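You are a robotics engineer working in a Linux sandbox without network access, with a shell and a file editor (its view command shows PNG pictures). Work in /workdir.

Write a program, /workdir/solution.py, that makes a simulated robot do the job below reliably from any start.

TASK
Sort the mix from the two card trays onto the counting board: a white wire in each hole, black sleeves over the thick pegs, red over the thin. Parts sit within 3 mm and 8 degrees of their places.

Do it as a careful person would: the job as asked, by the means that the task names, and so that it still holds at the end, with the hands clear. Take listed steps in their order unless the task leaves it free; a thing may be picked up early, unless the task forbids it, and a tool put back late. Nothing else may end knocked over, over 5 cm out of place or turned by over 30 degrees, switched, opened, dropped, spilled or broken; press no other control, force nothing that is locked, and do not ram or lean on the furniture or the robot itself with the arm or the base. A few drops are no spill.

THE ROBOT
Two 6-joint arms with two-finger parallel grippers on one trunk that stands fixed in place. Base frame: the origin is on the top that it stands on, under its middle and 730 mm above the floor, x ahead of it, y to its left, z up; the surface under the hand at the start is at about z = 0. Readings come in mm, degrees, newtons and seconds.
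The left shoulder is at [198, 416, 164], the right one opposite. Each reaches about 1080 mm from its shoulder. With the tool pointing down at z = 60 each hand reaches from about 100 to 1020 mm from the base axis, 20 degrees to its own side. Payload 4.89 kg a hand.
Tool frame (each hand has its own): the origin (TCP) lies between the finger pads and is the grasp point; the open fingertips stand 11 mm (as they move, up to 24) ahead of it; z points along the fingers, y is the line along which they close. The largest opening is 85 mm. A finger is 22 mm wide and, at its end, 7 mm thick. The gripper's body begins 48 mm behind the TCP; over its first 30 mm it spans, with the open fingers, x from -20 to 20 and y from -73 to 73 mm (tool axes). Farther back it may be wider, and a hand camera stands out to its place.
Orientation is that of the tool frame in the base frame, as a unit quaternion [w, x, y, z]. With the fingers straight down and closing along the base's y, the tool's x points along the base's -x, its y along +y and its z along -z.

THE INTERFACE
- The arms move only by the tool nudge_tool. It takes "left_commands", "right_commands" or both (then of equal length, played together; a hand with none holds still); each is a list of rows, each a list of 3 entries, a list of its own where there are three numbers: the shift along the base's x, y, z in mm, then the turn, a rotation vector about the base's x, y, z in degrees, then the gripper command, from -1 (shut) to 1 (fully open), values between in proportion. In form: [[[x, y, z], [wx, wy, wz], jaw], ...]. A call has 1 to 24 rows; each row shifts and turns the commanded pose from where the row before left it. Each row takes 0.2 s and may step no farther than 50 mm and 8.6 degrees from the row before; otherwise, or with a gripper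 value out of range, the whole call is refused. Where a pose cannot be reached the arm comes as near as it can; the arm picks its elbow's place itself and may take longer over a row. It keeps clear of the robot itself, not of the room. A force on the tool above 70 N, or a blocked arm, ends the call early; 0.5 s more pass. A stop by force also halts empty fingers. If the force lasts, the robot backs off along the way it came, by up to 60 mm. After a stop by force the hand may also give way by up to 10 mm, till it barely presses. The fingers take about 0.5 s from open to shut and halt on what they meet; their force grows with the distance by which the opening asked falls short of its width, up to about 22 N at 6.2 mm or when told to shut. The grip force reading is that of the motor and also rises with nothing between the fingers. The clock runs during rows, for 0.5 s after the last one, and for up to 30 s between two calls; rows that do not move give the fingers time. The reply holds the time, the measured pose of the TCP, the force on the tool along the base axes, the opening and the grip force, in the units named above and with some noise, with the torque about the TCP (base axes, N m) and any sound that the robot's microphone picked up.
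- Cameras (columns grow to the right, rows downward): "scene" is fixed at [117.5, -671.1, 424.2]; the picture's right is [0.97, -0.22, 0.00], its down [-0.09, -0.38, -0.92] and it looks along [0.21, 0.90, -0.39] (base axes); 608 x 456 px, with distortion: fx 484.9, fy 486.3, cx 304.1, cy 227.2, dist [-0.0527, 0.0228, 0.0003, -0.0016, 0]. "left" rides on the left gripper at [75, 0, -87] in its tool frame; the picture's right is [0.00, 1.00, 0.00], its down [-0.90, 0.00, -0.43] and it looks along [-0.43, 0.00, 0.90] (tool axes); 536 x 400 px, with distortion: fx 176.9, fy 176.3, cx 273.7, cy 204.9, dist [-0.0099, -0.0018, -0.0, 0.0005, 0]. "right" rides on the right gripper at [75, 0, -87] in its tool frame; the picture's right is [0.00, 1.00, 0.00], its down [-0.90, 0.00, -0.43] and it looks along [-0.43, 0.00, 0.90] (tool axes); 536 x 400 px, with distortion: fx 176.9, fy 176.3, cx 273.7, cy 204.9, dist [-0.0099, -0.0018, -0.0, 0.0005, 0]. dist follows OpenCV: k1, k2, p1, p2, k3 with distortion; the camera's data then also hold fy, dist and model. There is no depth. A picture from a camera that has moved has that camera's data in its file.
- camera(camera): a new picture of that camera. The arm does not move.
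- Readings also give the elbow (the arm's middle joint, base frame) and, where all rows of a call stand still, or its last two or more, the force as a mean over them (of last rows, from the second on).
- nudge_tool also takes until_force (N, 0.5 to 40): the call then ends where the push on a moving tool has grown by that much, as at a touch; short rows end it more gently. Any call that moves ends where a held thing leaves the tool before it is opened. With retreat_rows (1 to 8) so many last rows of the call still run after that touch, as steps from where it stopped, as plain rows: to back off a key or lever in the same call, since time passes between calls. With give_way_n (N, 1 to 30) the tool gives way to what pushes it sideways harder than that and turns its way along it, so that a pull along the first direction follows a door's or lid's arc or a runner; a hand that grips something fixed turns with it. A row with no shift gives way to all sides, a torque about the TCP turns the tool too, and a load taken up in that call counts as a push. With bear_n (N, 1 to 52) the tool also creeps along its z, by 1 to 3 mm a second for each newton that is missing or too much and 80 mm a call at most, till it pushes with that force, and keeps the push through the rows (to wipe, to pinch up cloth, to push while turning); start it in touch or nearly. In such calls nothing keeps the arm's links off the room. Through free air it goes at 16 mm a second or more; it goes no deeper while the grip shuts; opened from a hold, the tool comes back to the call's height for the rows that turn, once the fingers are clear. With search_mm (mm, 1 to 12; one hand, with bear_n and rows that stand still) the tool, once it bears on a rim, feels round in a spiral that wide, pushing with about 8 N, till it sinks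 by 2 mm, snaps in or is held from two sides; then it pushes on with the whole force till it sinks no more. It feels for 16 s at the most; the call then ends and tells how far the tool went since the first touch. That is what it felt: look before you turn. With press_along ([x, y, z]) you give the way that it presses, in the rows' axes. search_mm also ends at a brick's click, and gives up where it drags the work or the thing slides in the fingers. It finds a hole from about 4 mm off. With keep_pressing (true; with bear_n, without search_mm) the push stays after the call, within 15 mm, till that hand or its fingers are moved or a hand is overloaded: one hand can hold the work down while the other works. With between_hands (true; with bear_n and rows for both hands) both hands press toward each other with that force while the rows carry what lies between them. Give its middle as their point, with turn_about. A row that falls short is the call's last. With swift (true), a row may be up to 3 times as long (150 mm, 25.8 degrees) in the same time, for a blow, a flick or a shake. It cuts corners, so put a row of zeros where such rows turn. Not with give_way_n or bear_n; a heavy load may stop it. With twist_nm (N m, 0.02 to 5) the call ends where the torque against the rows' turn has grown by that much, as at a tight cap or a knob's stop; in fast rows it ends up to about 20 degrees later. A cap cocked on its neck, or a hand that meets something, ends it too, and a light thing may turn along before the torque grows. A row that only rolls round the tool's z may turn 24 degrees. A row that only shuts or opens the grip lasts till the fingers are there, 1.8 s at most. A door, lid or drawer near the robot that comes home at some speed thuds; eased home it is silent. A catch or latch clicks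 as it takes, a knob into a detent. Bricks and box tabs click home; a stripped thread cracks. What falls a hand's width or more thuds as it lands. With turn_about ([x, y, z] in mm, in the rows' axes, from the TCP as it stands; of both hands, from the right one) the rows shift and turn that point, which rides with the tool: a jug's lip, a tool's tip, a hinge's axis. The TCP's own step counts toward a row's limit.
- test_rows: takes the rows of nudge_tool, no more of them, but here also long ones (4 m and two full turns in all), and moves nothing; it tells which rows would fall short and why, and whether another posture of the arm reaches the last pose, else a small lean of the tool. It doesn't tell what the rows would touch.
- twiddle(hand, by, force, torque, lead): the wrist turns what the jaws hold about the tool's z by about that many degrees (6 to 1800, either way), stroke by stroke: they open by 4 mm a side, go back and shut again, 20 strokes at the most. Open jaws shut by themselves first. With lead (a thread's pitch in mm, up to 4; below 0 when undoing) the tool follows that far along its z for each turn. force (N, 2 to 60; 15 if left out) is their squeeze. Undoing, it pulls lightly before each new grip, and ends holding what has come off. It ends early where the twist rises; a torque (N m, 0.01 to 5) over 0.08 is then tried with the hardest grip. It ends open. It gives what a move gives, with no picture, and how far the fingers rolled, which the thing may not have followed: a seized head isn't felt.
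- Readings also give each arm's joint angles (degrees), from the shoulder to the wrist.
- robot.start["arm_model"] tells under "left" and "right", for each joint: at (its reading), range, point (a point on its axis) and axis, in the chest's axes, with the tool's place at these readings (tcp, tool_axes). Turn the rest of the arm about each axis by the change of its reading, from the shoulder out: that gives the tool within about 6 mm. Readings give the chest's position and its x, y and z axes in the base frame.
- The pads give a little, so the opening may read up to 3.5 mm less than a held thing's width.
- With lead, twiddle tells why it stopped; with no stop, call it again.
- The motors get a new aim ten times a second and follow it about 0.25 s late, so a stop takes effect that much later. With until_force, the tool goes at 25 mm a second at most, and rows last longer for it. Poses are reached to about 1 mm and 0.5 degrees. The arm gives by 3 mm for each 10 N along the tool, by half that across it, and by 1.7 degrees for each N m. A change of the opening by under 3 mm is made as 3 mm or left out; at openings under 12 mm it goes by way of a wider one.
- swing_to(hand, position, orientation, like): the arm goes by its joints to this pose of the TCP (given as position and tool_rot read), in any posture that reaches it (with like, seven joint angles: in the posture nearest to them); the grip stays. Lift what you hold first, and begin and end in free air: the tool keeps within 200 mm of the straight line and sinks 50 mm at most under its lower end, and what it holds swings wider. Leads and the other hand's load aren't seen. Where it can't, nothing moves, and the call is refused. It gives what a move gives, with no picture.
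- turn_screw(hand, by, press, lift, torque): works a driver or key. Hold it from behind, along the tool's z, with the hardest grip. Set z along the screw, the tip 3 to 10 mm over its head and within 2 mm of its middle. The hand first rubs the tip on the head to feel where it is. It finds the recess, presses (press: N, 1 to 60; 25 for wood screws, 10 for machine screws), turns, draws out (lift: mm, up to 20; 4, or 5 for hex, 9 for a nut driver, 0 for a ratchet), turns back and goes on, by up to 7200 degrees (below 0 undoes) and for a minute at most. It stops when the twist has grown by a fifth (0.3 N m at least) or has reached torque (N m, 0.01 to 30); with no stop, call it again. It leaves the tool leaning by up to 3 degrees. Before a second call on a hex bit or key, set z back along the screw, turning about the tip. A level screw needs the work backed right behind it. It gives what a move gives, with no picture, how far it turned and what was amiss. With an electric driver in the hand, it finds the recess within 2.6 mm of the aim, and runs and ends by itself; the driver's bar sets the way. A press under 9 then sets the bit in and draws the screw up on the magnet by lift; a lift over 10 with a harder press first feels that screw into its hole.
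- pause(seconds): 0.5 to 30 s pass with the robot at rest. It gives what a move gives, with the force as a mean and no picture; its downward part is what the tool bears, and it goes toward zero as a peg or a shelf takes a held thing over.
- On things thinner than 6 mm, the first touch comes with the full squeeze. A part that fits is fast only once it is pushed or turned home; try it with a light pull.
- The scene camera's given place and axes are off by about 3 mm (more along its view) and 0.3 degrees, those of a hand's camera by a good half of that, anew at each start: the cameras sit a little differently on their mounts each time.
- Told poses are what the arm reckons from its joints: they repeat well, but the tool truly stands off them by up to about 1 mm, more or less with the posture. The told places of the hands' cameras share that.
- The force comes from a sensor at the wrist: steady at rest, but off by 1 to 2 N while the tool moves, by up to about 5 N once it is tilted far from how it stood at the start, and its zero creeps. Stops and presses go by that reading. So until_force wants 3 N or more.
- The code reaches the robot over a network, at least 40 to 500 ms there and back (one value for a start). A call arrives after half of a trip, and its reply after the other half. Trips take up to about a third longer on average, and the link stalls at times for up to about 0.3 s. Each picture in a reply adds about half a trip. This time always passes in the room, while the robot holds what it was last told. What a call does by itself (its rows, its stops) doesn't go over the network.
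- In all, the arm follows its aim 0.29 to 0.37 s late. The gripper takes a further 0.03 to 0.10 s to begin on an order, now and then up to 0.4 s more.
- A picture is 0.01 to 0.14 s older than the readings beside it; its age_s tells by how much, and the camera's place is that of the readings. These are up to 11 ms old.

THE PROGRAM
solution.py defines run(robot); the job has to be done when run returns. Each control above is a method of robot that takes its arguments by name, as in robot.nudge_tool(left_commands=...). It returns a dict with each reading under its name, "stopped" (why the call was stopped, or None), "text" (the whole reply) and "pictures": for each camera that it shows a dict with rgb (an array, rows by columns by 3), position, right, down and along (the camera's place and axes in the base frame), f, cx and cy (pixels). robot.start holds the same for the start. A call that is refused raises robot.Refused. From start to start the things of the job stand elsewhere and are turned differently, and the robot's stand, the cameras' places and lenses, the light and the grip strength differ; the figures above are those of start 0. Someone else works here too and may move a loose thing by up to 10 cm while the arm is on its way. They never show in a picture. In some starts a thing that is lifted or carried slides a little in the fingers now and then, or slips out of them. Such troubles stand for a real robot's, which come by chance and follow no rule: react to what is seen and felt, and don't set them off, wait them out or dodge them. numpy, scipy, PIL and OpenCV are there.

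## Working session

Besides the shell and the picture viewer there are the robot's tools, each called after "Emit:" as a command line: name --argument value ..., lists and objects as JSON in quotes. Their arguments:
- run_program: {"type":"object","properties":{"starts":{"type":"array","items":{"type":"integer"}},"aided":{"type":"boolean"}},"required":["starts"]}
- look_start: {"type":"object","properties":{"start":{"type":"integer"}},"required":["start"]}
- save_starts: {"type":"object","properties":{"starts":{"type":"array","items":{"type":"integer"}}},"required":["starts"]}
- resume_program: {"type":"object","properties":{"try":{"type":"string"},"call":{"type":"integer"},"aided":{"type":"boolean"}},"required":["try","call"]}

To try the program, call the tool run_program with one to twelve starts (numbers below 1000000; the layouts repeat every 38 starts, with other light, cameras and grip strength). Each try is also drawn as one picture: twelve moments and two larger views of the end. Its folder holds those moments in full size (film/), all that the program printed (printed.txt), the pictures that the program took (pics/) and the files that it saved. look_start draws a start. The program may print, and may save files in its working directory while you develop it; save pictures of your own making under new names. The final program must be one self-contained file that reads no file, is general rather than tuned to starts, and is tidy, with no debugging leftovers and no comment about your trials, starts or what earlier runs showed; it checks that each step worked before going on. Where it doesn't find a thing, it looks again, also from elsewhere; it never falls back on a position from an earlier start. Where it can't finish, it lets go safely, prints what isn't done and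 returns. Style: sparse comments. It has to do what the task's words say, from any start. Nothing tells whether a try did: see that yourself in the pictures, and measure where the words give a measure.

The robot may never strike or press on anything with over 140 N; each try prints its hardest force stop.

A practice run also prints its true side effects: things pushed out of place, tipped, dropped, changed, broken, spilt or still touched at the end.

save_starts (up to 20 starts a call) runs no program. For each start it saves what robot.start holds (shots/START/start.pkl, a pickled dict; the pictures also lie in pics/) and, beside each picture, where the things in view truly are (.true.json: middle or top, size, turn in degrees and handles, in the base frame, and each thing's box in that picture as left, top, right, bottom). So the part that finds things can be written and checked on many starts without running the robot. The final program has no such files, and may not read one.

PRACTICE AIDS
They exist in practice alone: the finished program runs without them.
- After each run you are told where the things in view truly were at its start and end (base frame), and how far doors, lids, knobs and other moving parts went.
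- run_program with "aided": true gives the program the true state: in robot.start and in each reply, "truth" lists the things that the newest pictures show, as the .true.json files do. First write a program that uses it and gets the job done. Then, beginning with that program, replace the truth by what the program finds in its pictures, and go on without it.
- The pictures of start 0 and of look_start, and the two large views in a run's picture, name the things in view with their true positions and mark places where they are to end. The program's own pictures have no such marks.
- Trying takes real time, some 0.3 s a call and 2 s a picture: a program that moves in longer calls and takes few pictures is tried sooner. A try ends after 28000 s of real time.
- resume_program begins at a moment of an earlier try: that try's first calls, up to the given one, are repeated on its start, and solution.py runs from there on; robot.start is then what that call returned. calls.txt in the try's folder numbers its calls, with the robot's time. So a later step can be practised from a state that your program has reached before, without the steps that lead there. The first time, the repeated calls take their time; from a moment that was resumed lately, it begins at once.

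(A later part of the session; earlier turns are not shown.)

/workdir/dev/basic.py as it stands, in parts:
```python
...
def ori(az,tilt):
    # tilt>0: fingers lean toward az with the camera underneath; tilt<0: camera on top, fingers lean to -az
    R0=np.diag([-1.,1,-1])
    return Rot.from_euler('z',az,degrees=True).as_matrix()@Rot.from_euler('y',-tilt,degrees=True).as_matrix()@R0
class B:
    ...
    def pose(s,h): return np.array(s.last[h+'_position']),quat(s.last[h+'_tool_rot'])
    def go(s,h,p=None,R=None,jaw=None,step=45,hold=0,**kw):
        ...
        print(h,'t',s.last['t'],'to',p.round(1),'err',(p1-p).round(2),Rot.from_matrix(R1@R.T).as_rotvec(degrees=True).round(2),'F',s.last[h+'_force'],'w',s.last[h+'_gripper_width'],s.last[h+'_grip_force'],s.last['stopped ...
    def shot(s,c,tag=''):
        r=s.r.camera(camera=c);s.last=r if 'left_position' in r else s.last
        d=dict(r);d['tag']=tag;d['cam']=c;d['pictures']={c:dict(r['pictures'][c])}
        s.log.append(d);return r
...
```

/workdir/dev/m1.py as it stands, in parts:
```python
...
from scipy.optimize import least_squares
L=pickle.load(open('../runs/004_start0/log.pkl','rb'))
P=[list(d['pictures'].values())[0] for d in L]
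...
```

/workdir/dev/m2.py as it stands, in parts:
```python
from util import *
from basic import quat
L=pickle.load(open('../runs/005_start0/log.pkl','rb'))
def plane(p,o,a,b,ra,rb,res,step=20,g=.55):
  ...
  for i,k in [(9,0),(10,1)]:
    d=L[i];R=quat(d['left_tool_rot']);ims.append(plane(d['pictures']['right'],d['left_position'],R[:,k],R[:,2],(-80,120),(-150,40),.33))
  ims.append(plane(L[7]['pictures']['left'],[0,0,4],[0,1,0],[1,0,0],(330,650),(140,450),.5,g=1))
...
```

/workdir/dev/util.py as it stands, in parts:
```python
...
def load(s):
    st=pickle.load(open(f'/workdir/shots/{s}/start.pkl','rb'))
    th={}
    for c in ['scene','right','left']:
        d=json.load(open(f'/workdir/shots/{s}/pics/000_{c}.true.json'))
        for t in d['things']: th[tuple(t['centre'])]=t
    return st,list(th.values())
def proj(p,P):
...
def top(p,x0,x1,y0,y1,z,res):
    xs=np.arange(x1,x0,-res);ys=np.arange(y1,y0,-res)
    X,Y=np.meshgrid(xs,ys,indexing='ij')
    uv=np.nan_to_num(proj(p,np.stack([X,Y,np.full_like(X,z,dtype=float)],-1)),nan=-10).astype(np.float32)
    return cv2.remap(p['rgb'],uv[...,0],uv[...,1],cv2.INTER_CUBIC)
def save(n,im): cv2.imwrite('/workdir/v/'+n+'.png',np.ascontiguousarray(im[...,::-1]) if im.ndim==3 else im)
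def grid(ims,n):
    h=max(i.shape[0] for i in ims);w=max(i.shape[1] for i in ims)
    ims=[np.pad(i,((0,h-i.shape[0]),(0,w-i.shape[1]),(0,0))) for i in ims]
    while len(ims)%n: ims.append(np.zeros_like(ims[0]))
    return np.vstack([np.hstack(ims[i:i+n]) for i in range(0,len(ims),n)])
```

View /workdir/v/a.png

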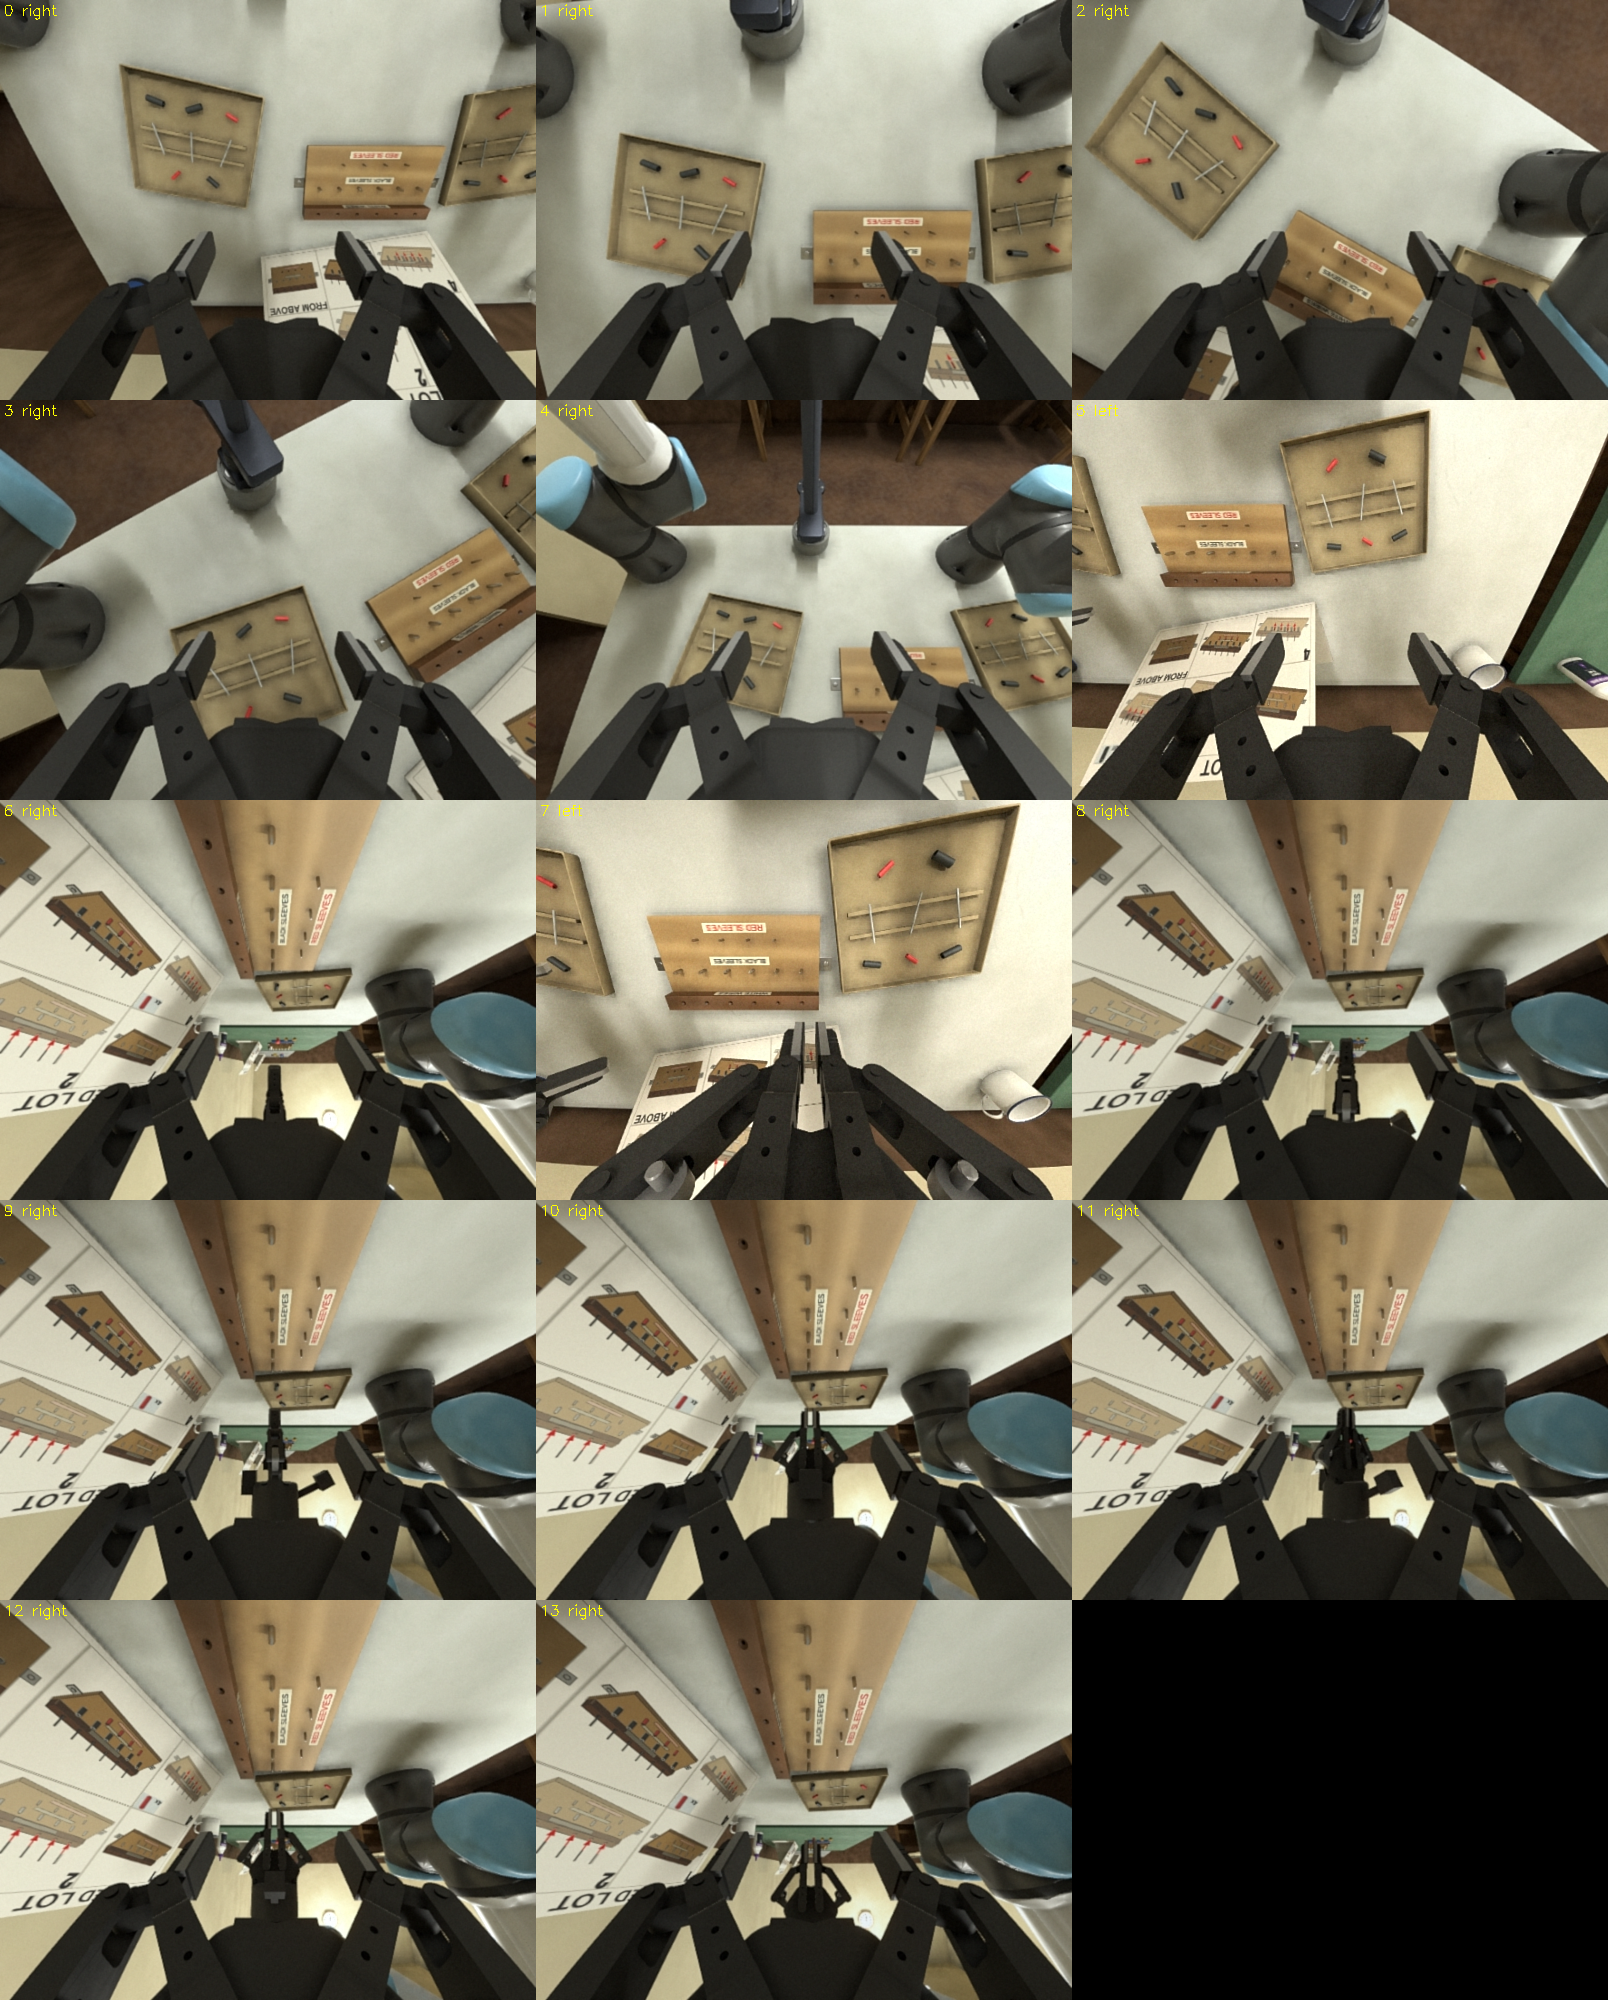

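```bash
cd /workdir/dev; sed -i "s/d=L\[i\];R=quat(d\['left_tool_rot'\]);/d=L[i];R=ori(-90*k,0);d['left_position']=[380,320,130.5];/; s/from basic import quat/from basic import quat,ori/" m2.py; python3 m2.py; python3 -c "
import pickle;L=pickle.load(open('../runs/005_start0/log.pkl','rb'));print(list(L[0]))"
```

```text
['stopped', 'text', 'taken', 'truth', 'pictures', 'tag', 'cam']
```

View /workdir/v/a.png

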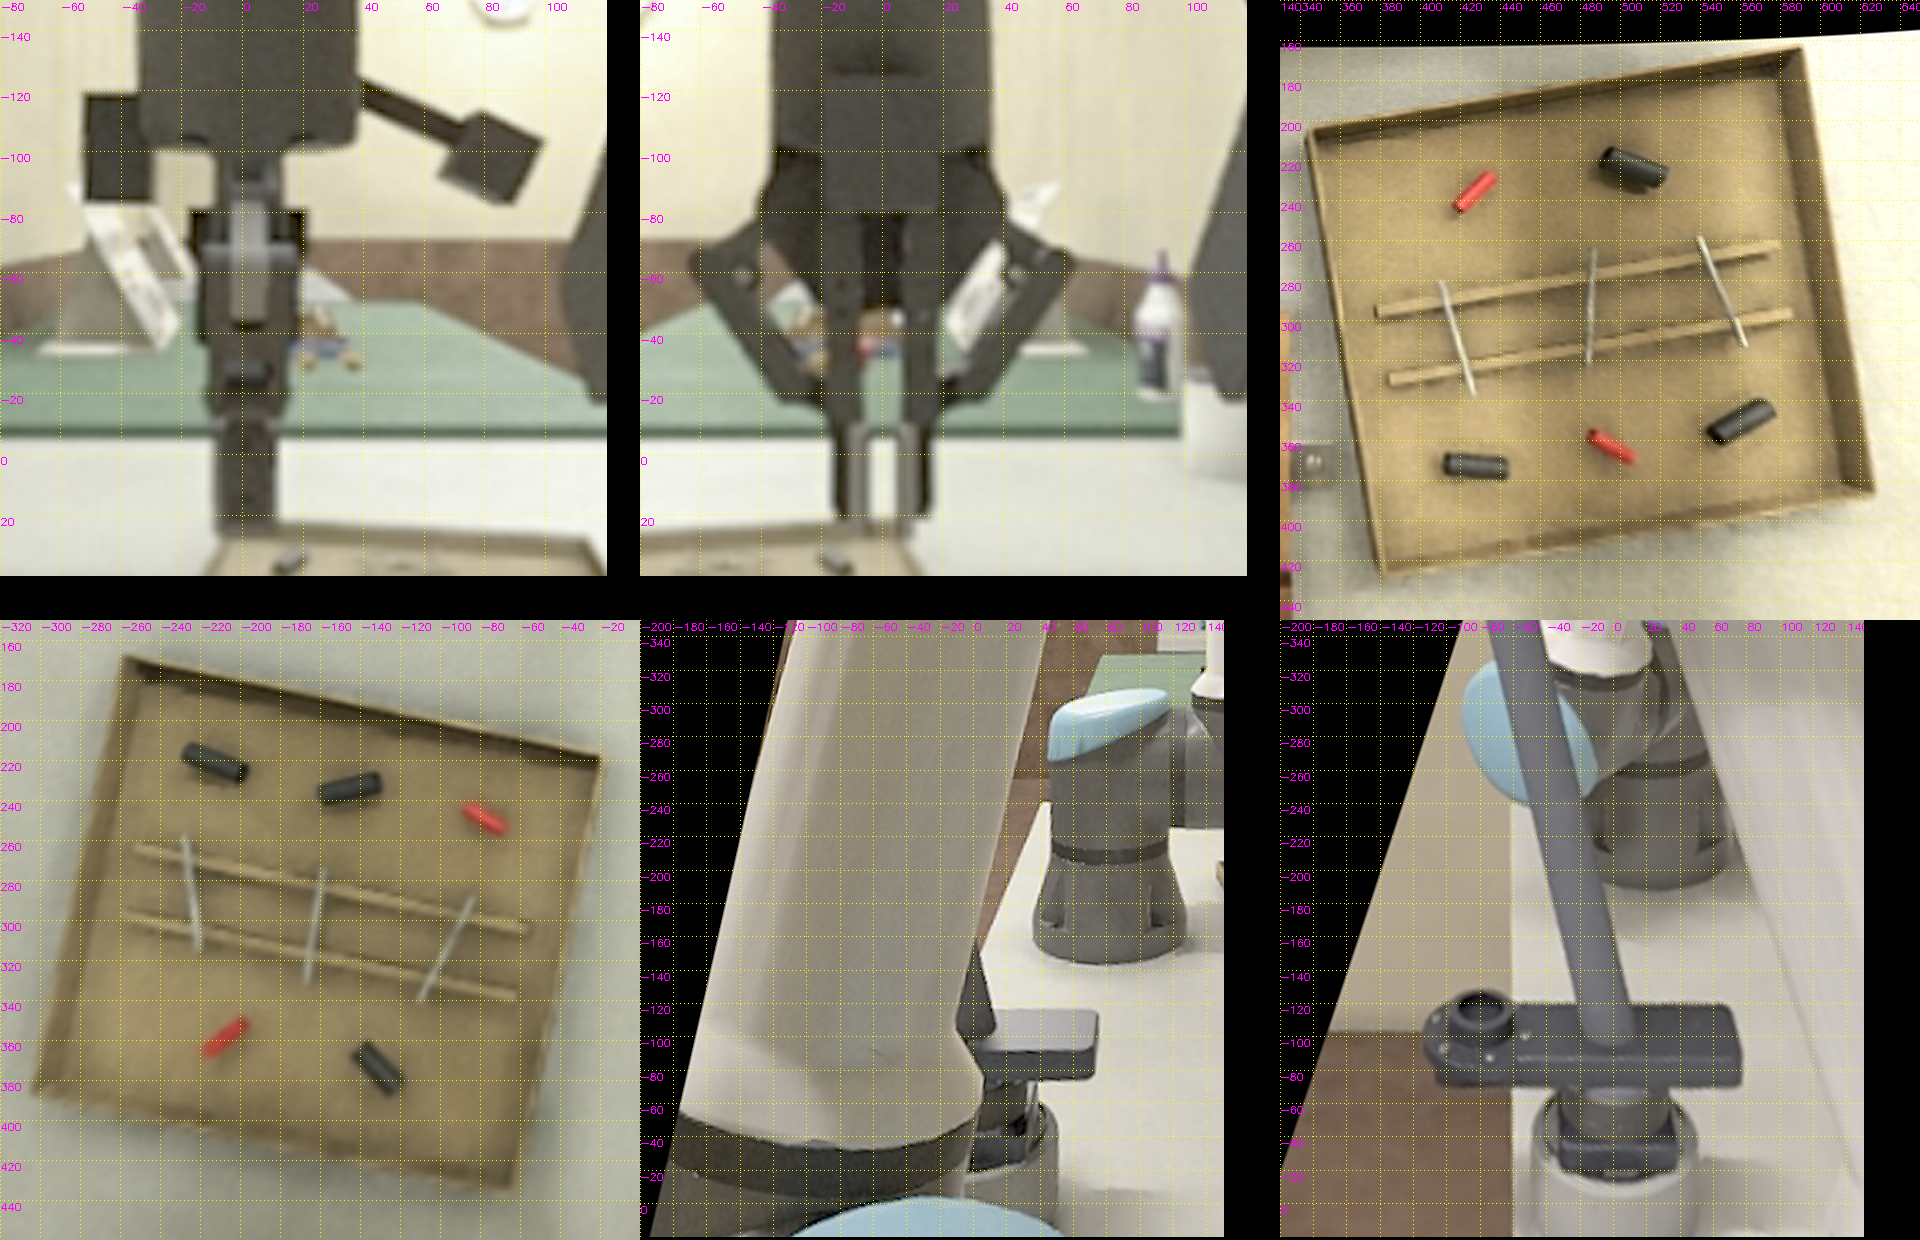

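```bash
cd /workdir/dev; cat > bundle.py <<'E'
from util import *
from scipy.optimize import least_squares
from scipy.spatial.transform import Rotation as Rot
from scipy.ndimage import map_coordinates
L=pickle.load(open('../runs/004_start0/log.pkl','rb'))
L2=pickle.load(open('../runs/005_start0/log.pkl','rb'))
P=[L[i]['pictures']['right'] for i in (0,1,2,3,4,5,6,7,9)]+[L2[i]['pictures']['right'] for i in (0,6)]
finger=cv2.dilate((np.max([p['rgb'].max(2) for p in P],0)<110).astype(np.uint8),np.ones((11,11)))
finger[226:,150:225]=1;finger[226:,325:400]=1
G=dict(top=14,stop=34,near=-78,hw=135,sf=50,sb=78,r0=-66,r1=-52,b0=-14,b1=0,lw=50,w0=17,w1=31,ww=50)
def edges(g):
    E=[]
    def rect(c):
        for i in range(4): E.append((c[i],c[(i+1)%4],1))
    t=g['top'];w=g['lw']
    for a,b in ((g['r0'],g['r1']),(g['b0'],g['b1'])): rect([(a,-w,t+.1),(b,-w,t+.1),(b,w,t+.1),(a,w,t+.1)])
    f=g['sf']-.1;w=g['ww'];rect([(f,-w,g['w0']),(f,-w,g['w1']),(f,w,g['w1']),(f,w,g['w0'])])
    h=g['hw'];s=g['stop']
    E+=[((g['near'],-h,t),(g['near'],h,t),0),((g['near'],-h,t),(-25,-h,t),0),((g['near'],h,t),(-25,h,t),0),
        ((g['sf'],-h,t),(g['sf'],-55,t),0),((g['sf'],55,t),(g['sf'],h,t),0),((g['sf'],-h,s),(g['sf'],-55,s),0),((g['sf'],55,s),(g['sf'],h,s),0),
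        ((g['sb'],-h,s),(g['sb'],h,s),0),((g['sf'],-h,s),(g['sb'],-h,s),0),((g['sf'],h,s),(g['sb'],h,s),0)]
    return E
N=[max(3,int(np.linalg.norm(np.subtract(a,b))/4)) for a,b,_ in edges(G)]
def samples(g):
    X=[];T=[];K=[];I=[]
    for j,((a,b,k),n) in enumerate(zip(edges(g),N)):
        a=np.array(a,float);b=np.array(b,float);l=np.linalg.norm(b-a);s=np.linspace(2.5/l,1-2.5/l,n)
        X.append(a+s[:,None]*(b-a));T+=[(b-a)/l]*n;K+=[k]*n;I+=[j]*n
    return np.vstack(X),np.array(T),np.array(K),np.array(I)
def cam(p,mount,own,intr):
    R=np.array([p['right'],p['down'],p['along']]).T;u,_,vt=np.linalg.svd(R);R=u@vt
    q=dict(p);q['position']=p['position']+R@mount[:3]+own[:3];R=Rot.from_rotvec(own[3:],degrees=True).as_matrix()@R@Rot.from_rotvec(mount[3:],degrees=True).as_matrix()
    q['right'],q['down'],q['along']=R.T;q['f']=p['f']+intr[0];q['fy']=p['fy']+intr[0];q['cx']=p['cx']+intr[1];q['cy']=p['cy']+intr[2];return q
keys=list(G)
def unpack(x):
    g=dict(zip(keys,x[:len(keys)]));x=x[len(keys):]
    return g,x[:3],x[3:9],x[9:12],x[12],x[13:].reshape(-1,6)
def world(X,b): return X@Rot.from_euler('z',b[2],degrees=True).as_matrix().T+[b[0],b[1],0]
def measure(x,rad):
    g,b,m,it,bias,own=unpack(x);X,T,K,I=samples(g);M=[]
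    for p,o in zip(P,own):
        q=cam(p,m,o,it);uv=proj(q,world(X,b));t=proj(q,world(X+T*.1,b))-uv;t/=np.linalg.norm(t,axis=1,keepdims=True);n=t[:,::-1]*[1,-1]
        ok=np.isfinite(uv).all(1)&(uv>5).all(1)&(uv<[530,394]).all(1);uv=np.nan_to_num(uv);n=np.nan_to_num(n)
        ok&=finger[uv[:,1].clip(0,399).astype(int),uv[:,0].clip(0,535).astype(int)]==0
        if q['position'][0]>380: ok&=~((I>=8)&(I<12))
        if q['position'][2]>150: ok&=~((I>=8)&(I<12))&(I!=17)&(I!=18)
        s=np.arange(-rad-.5,rad+.6,.25)
        im=p['rgb'].astype(np.float32);pr=0
        for k in (-1,0,1):
            pts=(uv+k*np.nan_to_num(t))[:,None]+s[None,:,None]*n[:,None]
            pr=pr+np.stack([map_coordinates(im[...,c],[pts[...,1],pts[...,0]],order=3) for c in range(3)],-1)/3
        d=pr[:,4:]-pr[:,:-4];s=s[2:-2]
        gr=np.where(K[:,None]==1,-d.sum(2),np.abs(d.sum(2)))
        j=gr.argmax(1);ok&=(j>0)&(j<len(s)-1)&(gr.max(1)>20);j=j.clip(1,len(s)-2);a=np.arange(len(j))
        y0,y1,y2=gr[a,j-1],gr[a,j],gr[a,j+1];off=s[j]+.25*.5*(y0-y2)/(y0-2*y1+y2-1e-9)
        M.append((ok,uv+off[:,None]*n,n,np.sign(d.sum(2)[a,j])))
    return M
def res(x,M,raw=False):
    g,b,m,it,bias,own=unpack(x);X,T,K,I=samples(g);W=world(X,b);r=[]
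    for p,o,(ok,f,n,sg) in zip(P,own,M):
        r.append(np.nan_to_num(((proj(cam(p,m,o,it),W)-f)*n).sum(1)-bias*sg)[ok])
    if raw: return r
    r=np.concatenate(r)/.15;r=np.sign(r)*np.sqrt(4*np.log1p(r*r/4))*.5
    return np.concatenate([r,(own/[.3,.3,.3,.05,.05,.05]).ravel(),m/[1.5,1.5,1.5,.2,.2,.2],it/IT,[(g['near']+g['sb'])/.01]])
IT=float(__import__('sys').argv[1])
x=np.r_[list(G.values()),375,200,0,np.zeros(10+6*len(P))]
for rad in (4,3,2,1.5,1.5):
    M=measure(x,rad);x=least_squares(res,x,args=(M,),max_nfev=12,x_scale='jac').x
np.set_printoptions(precision=2,suppress=True)
g,b,m,it,bias,own=unpack(x);print({k:round(float(v),2) for k,v in g.items()},b,m,it,bias);print(own)
print([(len(r),round(1.48*np.median(abs(r)),3)) for r in res(x,M,True)])
pickle.dump(([cam(p,m,o,it) for p,o in zip(P,own)],b,g),open('cal0.pkl','wb'))
E
python3 bundle.py 2; python3 bundle.py 0.01
```

```text
{'top': 14.2, 'stop': 33.89, 'near': -77.12, 'hw': 134.72, 'sf': 49.25, 'sb': 77.12, 'r0': -63.43, 'r1': -54.58, 'b0': -10.43, 'b1': -2.98, 'lw': 44.17, 'w0': 67557452538724.97, 'w1': 113917225991551.4, 'ww': -190927273848826.25} [374.33 199.94  -0.08] [-0.62  0.29 -2.71  0.52 -0.1   0.14] [ 0.14 -0.3  -1.5 ] -0.010602443793776199
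[[ 0.06 -0.02 -0.22  0.02 -0.    0.01]
 [ 0.    0.15 -0.02 -0.03  0.02  0.01]
 [-0.37 -0.1   0.11  0.03 -0.04 -0.03]
 [-0.08  0.23  0.33 -0.02  0.02 -0.04]
 [ 0.24  0.14 -0.29  0.01  0.02  0.04]
 [ 0.08  0.14  0.24  0.01  0.08  0.02]
 [ 0.15 -0.44 -0.02 -0.03 -0.01 -0.  ]
 [-0.24 -0.12 -0.2   0.01 -0.    0.  ]
 [-0.03 -0.03 -0.03  0.03  0.02 -0.01]
 [ 0.15  0.06  0.03  0.02 -0.03  0.04]
 [ 0.04 -0.02  0.07  0.04  0.   -0.07]]
[(292, np.float64(0.197)), (266, np.float64(0.175)), (211, np.float64(0.183)), (253, np.float64(0.196)), (283, np.float64(0.096)), (315, np.float64(0.137)), (249, np.float64(0.135)), (240, np.float64(0.172)), (243, np.float64(0.231)), (302, np.float64(0.312)), (278, np.float64(0.184))]
{'top': 14.42, 'stop': 34.3, 'near': -77.25, 'hw': 135.1, 'sf': 49.15, 'sb': 77.25, 'r0': -63.43, 'r1': -54.5, 'b0': -10.52, 'b1': -2.81, 'lw': 44.34, 'w0': 34725239030750.32, 'w1': 15072834841740.87, 'ww': -57197048361948.84} [373.93 200.13  -0.1 ] [-0.28  0.86 -3.33  0.21 -0.1   0.14] [ 0. -0. -0.] 0.07915775008479896
[[ 0.04  0.13  0.18  0.04  0.01  0.01]
 [-0.1   0.21  0.15 -0.02  0.1   0.01]
 [-0.48 -0.18  0.16  0.04  0.04 -0.01]
 [-0.23  0.4   0.43 -0.02  0.1  -0.03]
 [ 0.15  0.22  0.07  0.02  0.08  0.04]
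 [ 1.62 -0.67 -1.25 -0.07  0.02 -0.05]
 [-0.25 -0.25  0.1  -0.03 -0.05 -0.02]
 [-0.59 -0.17 -0.17  0.   -0.06 -0.01]
 [-0.36  0.04 -0.06  0.03 -0.05 -0.01]
 [ 0.31  0.15  0.09  0.04 -0.06  0.04]
 [-0.11  0.12  0.3   0.1   0.02 -0.01]]
[(291, np.float64(0.196)), (261, np.float64(0.202)), (212, np.float64(0.176)), (252, np.float64(0.173)), (283, np.float64(0.107)), (231, np.float64(0.289)), (246, np.float64(0.123)), (242, np.float64(0.211)), (240, np.float64(0.234)), (300, np.float64(0.249)), (279, np.float64(0.187))]
```

```bash
cd /workdir/dev; sed -i 's/gr=np.where(K\[:,None\]==1,-d.sum(2),np.abs(d.sum(2)))/gr=np.where(K[:,None]==1,d.sum(2),np.abs(d.sum(2)))/; s/it\/IT,\[/it\/IT,(x[:len(keys)]-list(G.values()))\/10,[/; s/for rad in (4,3,2,1.5,1.5)/for rad in (4,3,2,1.5,1.5,1.5)/' bundle.py; python3 bundle.py 2; python3 bundle.py 0.01
```

```text
{'top': 14.15, 'stop': 33.91, 'near': -77.06, 'hw': 134.55, 'sf': 49.11, 'sb': 77.06, 'r0': -66.16, 'r1': -52.01, 'b0': -13.83, 'b1': 0.21, 'lw': 50.19, 'w0': 16.74, 'w1': 31.1, 'ww': 50.14} [374.28 199.9   -0.08] [-0.39  0.05 -2.78  0.47 -0.1   0.12] [ 0.44 -0.17 -1.47] 0.05688783202952862
[[ 0.01  0.07 -0.37  0.02  0.   -0.  ]
 [ 0.1   0.14 -0.   -0.04  0.03  0.  ]
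 [-0.33 -0.19  0.12  0.03 -0.05 -0.03]
 [-0.15  0.18  0.27 -0.04 -0.01 -0.03]
 [ 0.35  0.13 -0.3  -0.    0.05  0.02]
 [ 0.03  0.07  0.26  0.01  0.08  0.02]
 [ 0.15 -0.23 -0.05 -0.02 -0.03 -0.01]
 [-0.2  -0.17 -0.09  0.02  0.02  0.01]
 [-0.03 -0.11 -0.04  0.02 -0.   -0.02]
 [ 0.01  0.17  0.15  0.04 -0.02  0.06]
 [ 0.07 -0.05  0.06  0.03 -0.01 -0.02]]
[(296, np.float64(0.129)), (268, np.float64(0.174)), (218, np.float64(0.18)), (261, np.float64(0.165)), (288, np.float64(0.107)), (321, np.float64(0.112)), (301, np.float64(0.095)), (305, np.float64(0.123)), (314, np.float64(0.172)), (303, np.float64(0.195)), (279, np.float64(0.14))]
{'top': 14.83, 'stop': 34.66, 'near': -76.99, 'hw': 134.74, 'sf': 48.96, 'sb': 76.99, 'r0': -66.13, 'r1': -52.0, 'b0': -13.91, 'b1': 0.11, 'lw': 50.26, 'w0': 17.41, 'w1': 31.82, 'ww': 50.3} [374.31 199.82  -0.11] [-0.3   1.04 -3.37  0.17 -0.11  0.14] [ 0. -0. -0.] 0.056730102301951385
[[ 0.1   0.12 -0.22  0.03  0.   -0.  ]
 [ 0.1   0.13 -0.07 -0.04  0.1   0.  ]
 [-0.37 -0.25  0.08  0.03  0.04 -0.05]
 [-0.16  0.22  0.19 -0.04  0.07 -0.03]
 [ 0.31  0.13 -0.14 -0.01  0.1   0.02]
 [-0.09  0.07  0.42  0.02  0.05  0.01]
 [ 0.09 -0.25 -0.06 -0.03 -0.08 -0.02]
 [-0.18 -0.29 -0.16  0.01 -0.04 -0.  ]
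 [ 0.02 -0.14 -0.17  0.01 -0.09  0.  ]
 [ 0.21  0.23  0.11  0.04 -0.03  0.03]
 [-0.01  0.02  0.02  0.1  -0.02  0.02]]
[(296, np.float64(0.129)), (268, np.float64(0.179)), (218, np.float64(0.163)), (261, np.float64(0.163)), (287, np.float64(0.106)), (321, np.float64(0.101)), (301, np.float64(0.115)), (306, np.float64(0.145)), (314, np.float64(0.168)), (303, np.float64(0.199)), (280, np.float64(0.15))]
```

```bash
cd /workdir/dev; python3 bundle.py 2 >/dev/null; cat > m3.py <<'E'
from util import *
from m2 import plane
C,b,g=pickle.load(open('cal0.pkl','rb'))
c,s=np.cos(np.radians(b[2])),np.sin(np.radians(b[2]));ex=np.array([c,s,0]);ey=np.array([-s,c,0]);o=np.array([b[0],b[1],0]);Z=np.array([0,0,1.])
ims=[]
for i,x,y in [(7,10,-21),(6,10,21),(7,-40,-21),(6,-40,21)]:
    ims.append(plane(C[i],o+x*ex+y*ey,ey,-Z,(-8,8),(-40,-8),.07,step=2,g=.8))
for x,y in [(10,-105),(-40,-63)]:
    ims.append(plane(C[10],o+x*ex+y*ey,ex,-Z,(-8,8),(-40,-8),.07,step=2,g=.8))
for x,y in [(10,-105),(-40,-63)]:
    ims.append(plane(C[8],o+x*ex+(y+(210 if x>0 else 42))*ey,ex if x<0 else ey,-Z,(-8,8),(-40,-8),.07,step=2,g=.8))
for i,x,y,z in [(4,63,-21,34),(4,63,21,34),(1,63,21,34),(10,63,-105,34),(4,10,-21,14),(4,10,21,14),(4,-40,-21,14),(4,-40,21,14)]:
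    ims.append(plane(C[i],o+x*ex+y*ey+z*Z,ey,ex,(-8,8),(-8,8),.07,step=2,g=.8))
save('a',np.vstack([grid(ims[:8],8),grid(ims[8:],8)]))
E
python3 m3.py
```

```text
(no output)
```

View /workdir/v/a.png

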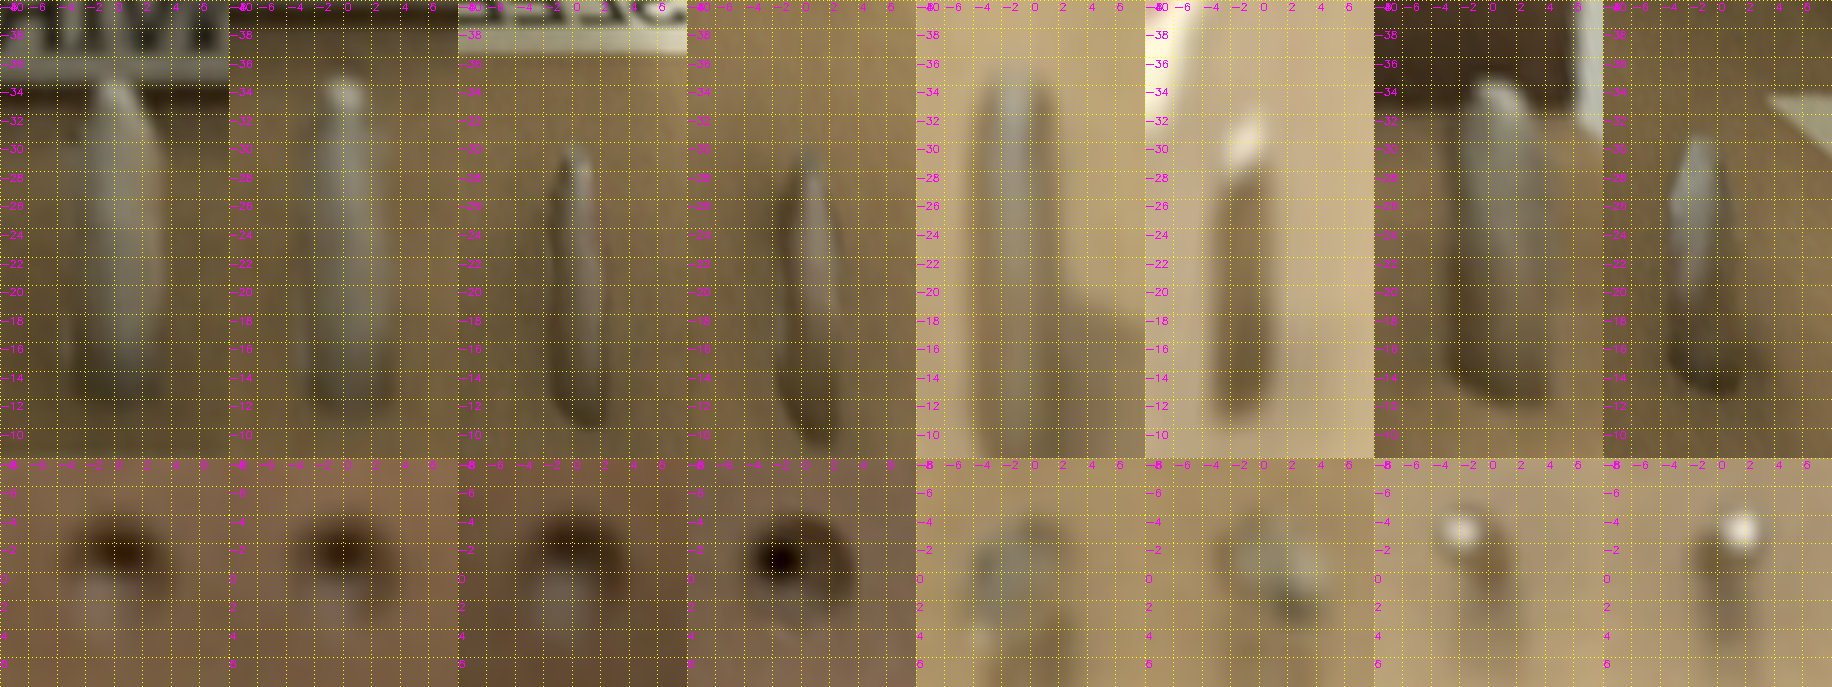

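```bash
cd /workdir/dev; cat > m4.py <<'E'
from util import *
import sys;sys.argv=['','2']
src=open('bundle.py').read().split("IT=float")[0];exec(src)
q=cam(L[12]['pictures']['right'],np.array([-.39,.05,-2.78,.47,-.1,.12]),np.zeros(6),[.44,-.17,-1.47])
q2=cam(L[11]['pictures']['right'],np.array([-.39,.05,-2.78,.47,-.1,.12]),np.zeros(6),[.44,-.17,-1.47])
for name,c,z,qq in [('red',(356,-207),7.7,q),('black',(372,-130),9.7,q),('wire',(300,-160),13.2,q2)]:
    im=top(qq,c[0]-35,c[0]+35,c[1]-35,c[1]+35,z,.1).astype(float);R,G,B=im.transpose(2,0,1)
    m={'red':(R-G)/(R+G+B)>.25,'black':(R<95)&(R-B<18),'wire':(B>135)&(R-B<30)}[name]
    n,lab,st,_=cv2.connectedComponentsWithStats(m.astype(np.uint8));m=lab==1+st[1:,4].argmax()
    i,j=np.nonzero(m);X=np.c_[c[0]+35-i*.1,c[1]+35-j*.1];mu=X.mean(0);v=np.linalg.eigh(np.cov(X.T))[1]
    print(name,mu.round(2),np.degrees(np.arctan2(v[1,1],v[0,1])).round(1),np.ptp((X-mu)@v,axis=0).round(1))
E
python3 m4.py
cd ..; sed -i "s/    def shot(s,c,tag=''):/    def shot(s,c,tag=''):\n        st=dict(s.last)/; s/d=dict(r);d\['tag'\]/d={**st,**r};d['tag']/" dev/basic.py
cat dev/basic.py > solution.py; cat >> solution.py <<'E'
Z=np.array([0,0,1.])
def truth(b,r,near):
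    t=min(r['truth']['things'] if isinstance(r['truth'],dict) else r['truth'],key=lambda t:np.linalg.norm(np.array(t['centre'])-near))
    print('   TRUTH',{k:v for k,v in t.items() if k!='box'},'expected',np.round(near,1))
def run(robot):
    b=B(robot);h='right'
    b.go(h,[380,60,200]);b.go(h,[380,0,120],ori(0,30),jaw=-.5)
    rng=np.random.default_rng(0)
    for i in range(4):
        b.go(h,b.pose(h)[0]+rng.normal(size=3)*.5)
    p,R=b.pose(h)
    for d in [.3,.3,.3,0,0,1,0]:
        b.last=robot.nudge_tool(right_commands=[[[d,0,0],[0,0,0],-.5]]);print(d,b.last['right_position'],b.last['t'])
    for k in range(3):
        b.last=robot.nudge_tool(right_commands=[[[0,0,-2],[0,0,0],-.5]]*3);print(b.last['right_position'],b.last['t'])
    th=30
    for name,c,az,Ln,dia,back,tgt in [('wire',(300,-160,13.2),-8.5,58,2.4,22,(437.3,95,34)),('black',(372,-130,9.7),41,29,11.5,5,(383.3,95,34.5)),('red',(356,-207,7.7),127-180,23,7.5,3.5,(333.3,137,30))]:
        a=np.array([np.cos(np.radians(az)),np.sin(np.radians(az)),0]);R=ori(az,th);c=np.array(c)
        corner=c-a*(Ln/2-back);corner[2]=4.
        p=corner-R@[11,0,24]
        jaw=(dia+10)/42.5-1
        b.go(h,p+40*Z,R,jaw=jaw);b.go(h,p+40*Z,R);b.shot(h,name+' over')
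        b.go(h,p+4*Z,R,hold=2)
        b.go(h,p-3*Z,R,step=.6,until_force=3);b.go(h,hold=2)
        b.go(h,b.pose(h)[0]+Z*.7,hold=2);b.shot(h,name+' down')
        b.go(h,jaw=-1,hold=3);r=b.shot(h,name+' shut');truth(b,r,c)
        p1,R1=b.pose(h);mid=R1.T@(c-p1);tip=R1.T@(c+a*Ln/2-p1)
        b.go(h,p1+30*Z,step=10);r=b.shot(h,name+' up');p1,R1=b.pose(h);truth(b,r,p1+R1@mid)
        b.go(h,p1+90*Z)
        R2=ori(180,th-90)
        b.go(h,[360,0,150],ori((az-90)/2,0));b.go(h,[350,50,150],ori(-140,-30))
        q=np.array(tgt)-R2@tip
        b.go(h,q+40*Z,R2);r=b.shot(h,name+' 40');p1,R1=b.pose(h);truth(b,r,p1+R1@mid)
        b.go(h,q+4*Z,R2);b.go(h,q+4*Z,R2,hold=2);r=b.shot(h,name+' 4');p1,R1=b.pose(h);truth(b,r,p1+R1@mid)
        for dz in [-2,-6,-10,-13]:
            b.go(h,q+dz*Z,R2,step=.8,until_force=4)
            if b.last['stopped']: break
        b.go(h,hold=2)
        r=b.shot(h,name+' in');p1,R1=b.pose(h);truth(b,r,p1+R1@mid)
        b.go(h,jaw=jaw,hold=3);r=b.shot(h,name+' open');truth(b,r,p1+R1@mid)
        b.go(h,p1-25*R2[:,2]+15*Z);b.go(h,[350,50,150]);r=b.shot(h,name+' away');truth(b,r,p1+R1@mid)
        b.go(h,[350,50,150],ori(-120,-20));b.go(h,[360,-60,150],ori(0,0))
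    b.save()
E
```

```text
red [ 356.99 -207.21] 127.8 [ 7.7 25.3]
black [ 372.4  -130.19] -137.0 [12.1 31.1]
wire [ 296.23 -159.32] 171.3 [ 2.7 53.6]
```

Emit:
run_program --starts '[0]' --aided true

```text
start 0: the program ran to its end; ended at 364 s after 161 calls; force stops 0; side effects: none; picture: runs/006_start0/film.png
truly, at the start (base frame, mm): white wire offcut middle [288.0, 544.0, 13.0], turned -169.0 degrees; black rubber sleeve middle [352.0, 556.0, 10.0], turned -150.0 degrees; red plastic sleeve middle [365.0, 493.0, 8.0], turned -150.0 degrees; white wire offcut middle [296.0, 480.0, 13.0], turned 8.0 degrees; black rubber sleeve middle [374.0, 426.0, 10.0], turned -150.0 degrees; black rubber sleeve middle [227.0, 503.0, 10.0], turned -150.0 degrees; white wire offcut middle [311.0, 416.0, 13.0], turned -170.0 degrees; red plastic sleeve middle [239.0, 426.0, 8.0], turned -150.0 degrees; red plastic sleeve middle [248.0, -78.0, 8.0], turned 7.0 degrees; white wire offcut middle [311.0, -95.0, 13.0], turned 7.0 degrees; black rubber sleeve middle [372.0, -130.0, 10.0], turned 7.0 degrees; black rubber sleeve middle [233.0, -144.0, 10.0], turned 7.0 degrees; white wire offcut middle [300.0, -160.0, 13.0], turned 167.0 degrees; red plastic sleeve middle [356.0, -207.0, 8.0], turned 7.0 degrees; white wire offcut middle [284.0, -220.0, 13.0], turned -10.0 degrees; black rubber sleeve middle [220.0, -211.0, 10.0], turned 7.0 degrees
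truly, at the end (base frame, mm): white wire offcut middle [288.0, 544.0, 13.0], turned -169.0 degrees; black rubber sleeve middle [352.0, 556.0, 10.0], turned -150.0 degrees; red plastic sleeve middle [365.0, 493.0, 8.0], turned -150.0 degrees; white wire offcut middle [296.0, 480.0, 13.0], turned 8.0 degrees; black rubber sleeve middle [374.0, 426.0, 10.0], turned -150.0 degrees; black rubber sleeve middle [227.0, 503.0, 10.0], turned -150.0 degrees; white wire offcut middle [311.0, 416.0, 13.0], turned -170.0 degrees; red plastic sleeve middle [239.0, 426.0, 8.0], turned -150.0 degrees; red plastic sleeve middle [244.0, -63.0, 8.0], turned 4.0 degrees; white wire offcut middle [308.0, -80.0, 13.0], turned -6.0 degrees; black rubber sleeve middle [456.0, 33.0, 6.0], turned 75.0 degrees; black rubber sleeve middle [232.0, -128.0, 10.0], turned -165.0 degrees; white wire offcut middle [486.0, 77.0, 1.0], turned 169.0 degrees; red plastic sleeve middle [406.0, 75.0, 18.0], turned -39.0 degrees; white wire offcut middle [282.0, -206.0, 13.0], turned -9.0 degrees; black rubber sleeve middle [217.0, -197.0, 10.0], turned 32.0 degrees
one [] [43.4, 6.0, 0.0, 127.1, 160.3, 89.7, 175.1]
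   TRUTH {'name': 'red plastic sleeve', 'centre': [365.0, 56.0, 134.0], 'size': [7.0, 8.0, 23.0], 'yaw': -117.0, 'tilt': 147, 'foot_top_z': [122.0, 146.0]} expected [363.4  52.8 128.2]
right t 297.6 to [309.5 137.7  49.5] err [ 67.69 -86.52  34.46] [-17.02   7.13  39.12] F [-0.2, 0.7, 1.1] w 7.3 21.8 None [] [48.7, 27.6, 0.0, 133.5, 208.4, 104.8, 175.5]
right t 318.1 to [309.5 137.7  45.5] err [ 66.59 -76.72  24.06] [-17.55  -0.12  36.48] F [0.1, 0.3, 1.5] w 7.3 21.5 None [] [52.0, 36.1, 0.0, 131.8, 221.2, 111.2, 175.3]
right t 333.0 to [309.5 137.7  41.5] err [ 66.79 -69.42  22.36] [-18.2   -4.06  33.86] F [0.4, 0.7, 0.4] w 7.3 21.6 None [] [54.5, 40.6, 0.0, 129.2, 226.2, 116.6, 175.4]
right t 347.6 to [309.5 137.7  38.5] err [ 70.99 -58.12  33.86] [-17.83  -9.08  30.89] F [-0.5, 0.3, 0.9] w 7.3 21.7 stopped in row 24 (right hand): the arm was blocked (forearm on something outside); the commanded pose is now the measured one [] [56.7, 43.7, 0.0, 125.8, 230.3, 121.8, 175.0]
right t 349.2 to [380.5  79.6  72.4] err [0. 0. 0.] [0. 0. 0.] F [-0.4, 0.4, 0.6] w 7.3 21.8 None [] [56.7, 43.8, 0.0, 125.8, 230.4, 121.9, 175.0]
   TRUTH {'name': 'red plastic sleeve', 'centre': [401.0, 91.0, 71.0], 'size': [7.0, 8.0, 23.0], 'yaw': -134.0, 'tilt': 160, 'foot_top_z': [59.0, 83.0]} expected [403.3  89.   64.8]
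right t 351.8 to [380.5  79.6  72.4] err [0. 0. 0.] [0. 0. 0.] F [0.1, 0.4, 0.6] w 17.6 0.0 None [] [56.7, 43.8, 0.0, 125.8, 230.4, 121.9, 175.0]
   TRUTH {'name': 'red plastic sleeve', 'centre': [406.0, 75.0, 18.0], 'size': [7.0, 8.0, 23.0], 'yaw': -39.0, 'tilt': 90, 'foot_top_z': [14.0, 21.0]} expected [403.3  89.   64.8]
right t 353.9 to [358.8  79.6  99.9] err [ 1.85 -0.7   0.4 ] [-0.14 -0.52  0.5 ] F [0.2, 0.2, 0.8] w 17.6 0.0 None [] [58.9, 39.2, 0.0, 127.7, 227.7, 123.5, 175.5]
right t 356.1 to [350.  50. 150.] err [-1.4  0.3  0. ] [0. 0. 0.] F [0.3, 0.7, 0.5] w 17.6 0.1 None [] [58.2, 29.2, 0.0, 133.2, 223.5, 123.0, 175.1]
   TRUTH {'name': 'red plastic sleeve', 'centre': [406.0, 75.0, 18.0], 'size': [7.0, 8.0, 23.0], 'yaw': -39.0, 'tilt': 90, 'foot_top_z': [14.0, 21.0]} expected [403.3  89.   64.8]
right t 359.9 to [350.  50. 150.] err [-0.7  1.1 -0.2] [-0.61  0.29 -0.43] F [-0.3, 0.9, 1.3] w 17.6 0.1 None [] [41.8, 6.5, 0.0, 121.2, 146.2, 84.3, 163.2]
right t 364.0 to [360. -60. 150.] err [-0.2 -0.7 -0.3] [ 0.23  0.11 -0.23] F [1.0, 0.5, 0.3] w 17.6 0.1 None [] [33.4, 1.3, 0.0, 119.0, 120.3, 89.8, 33.6]
```

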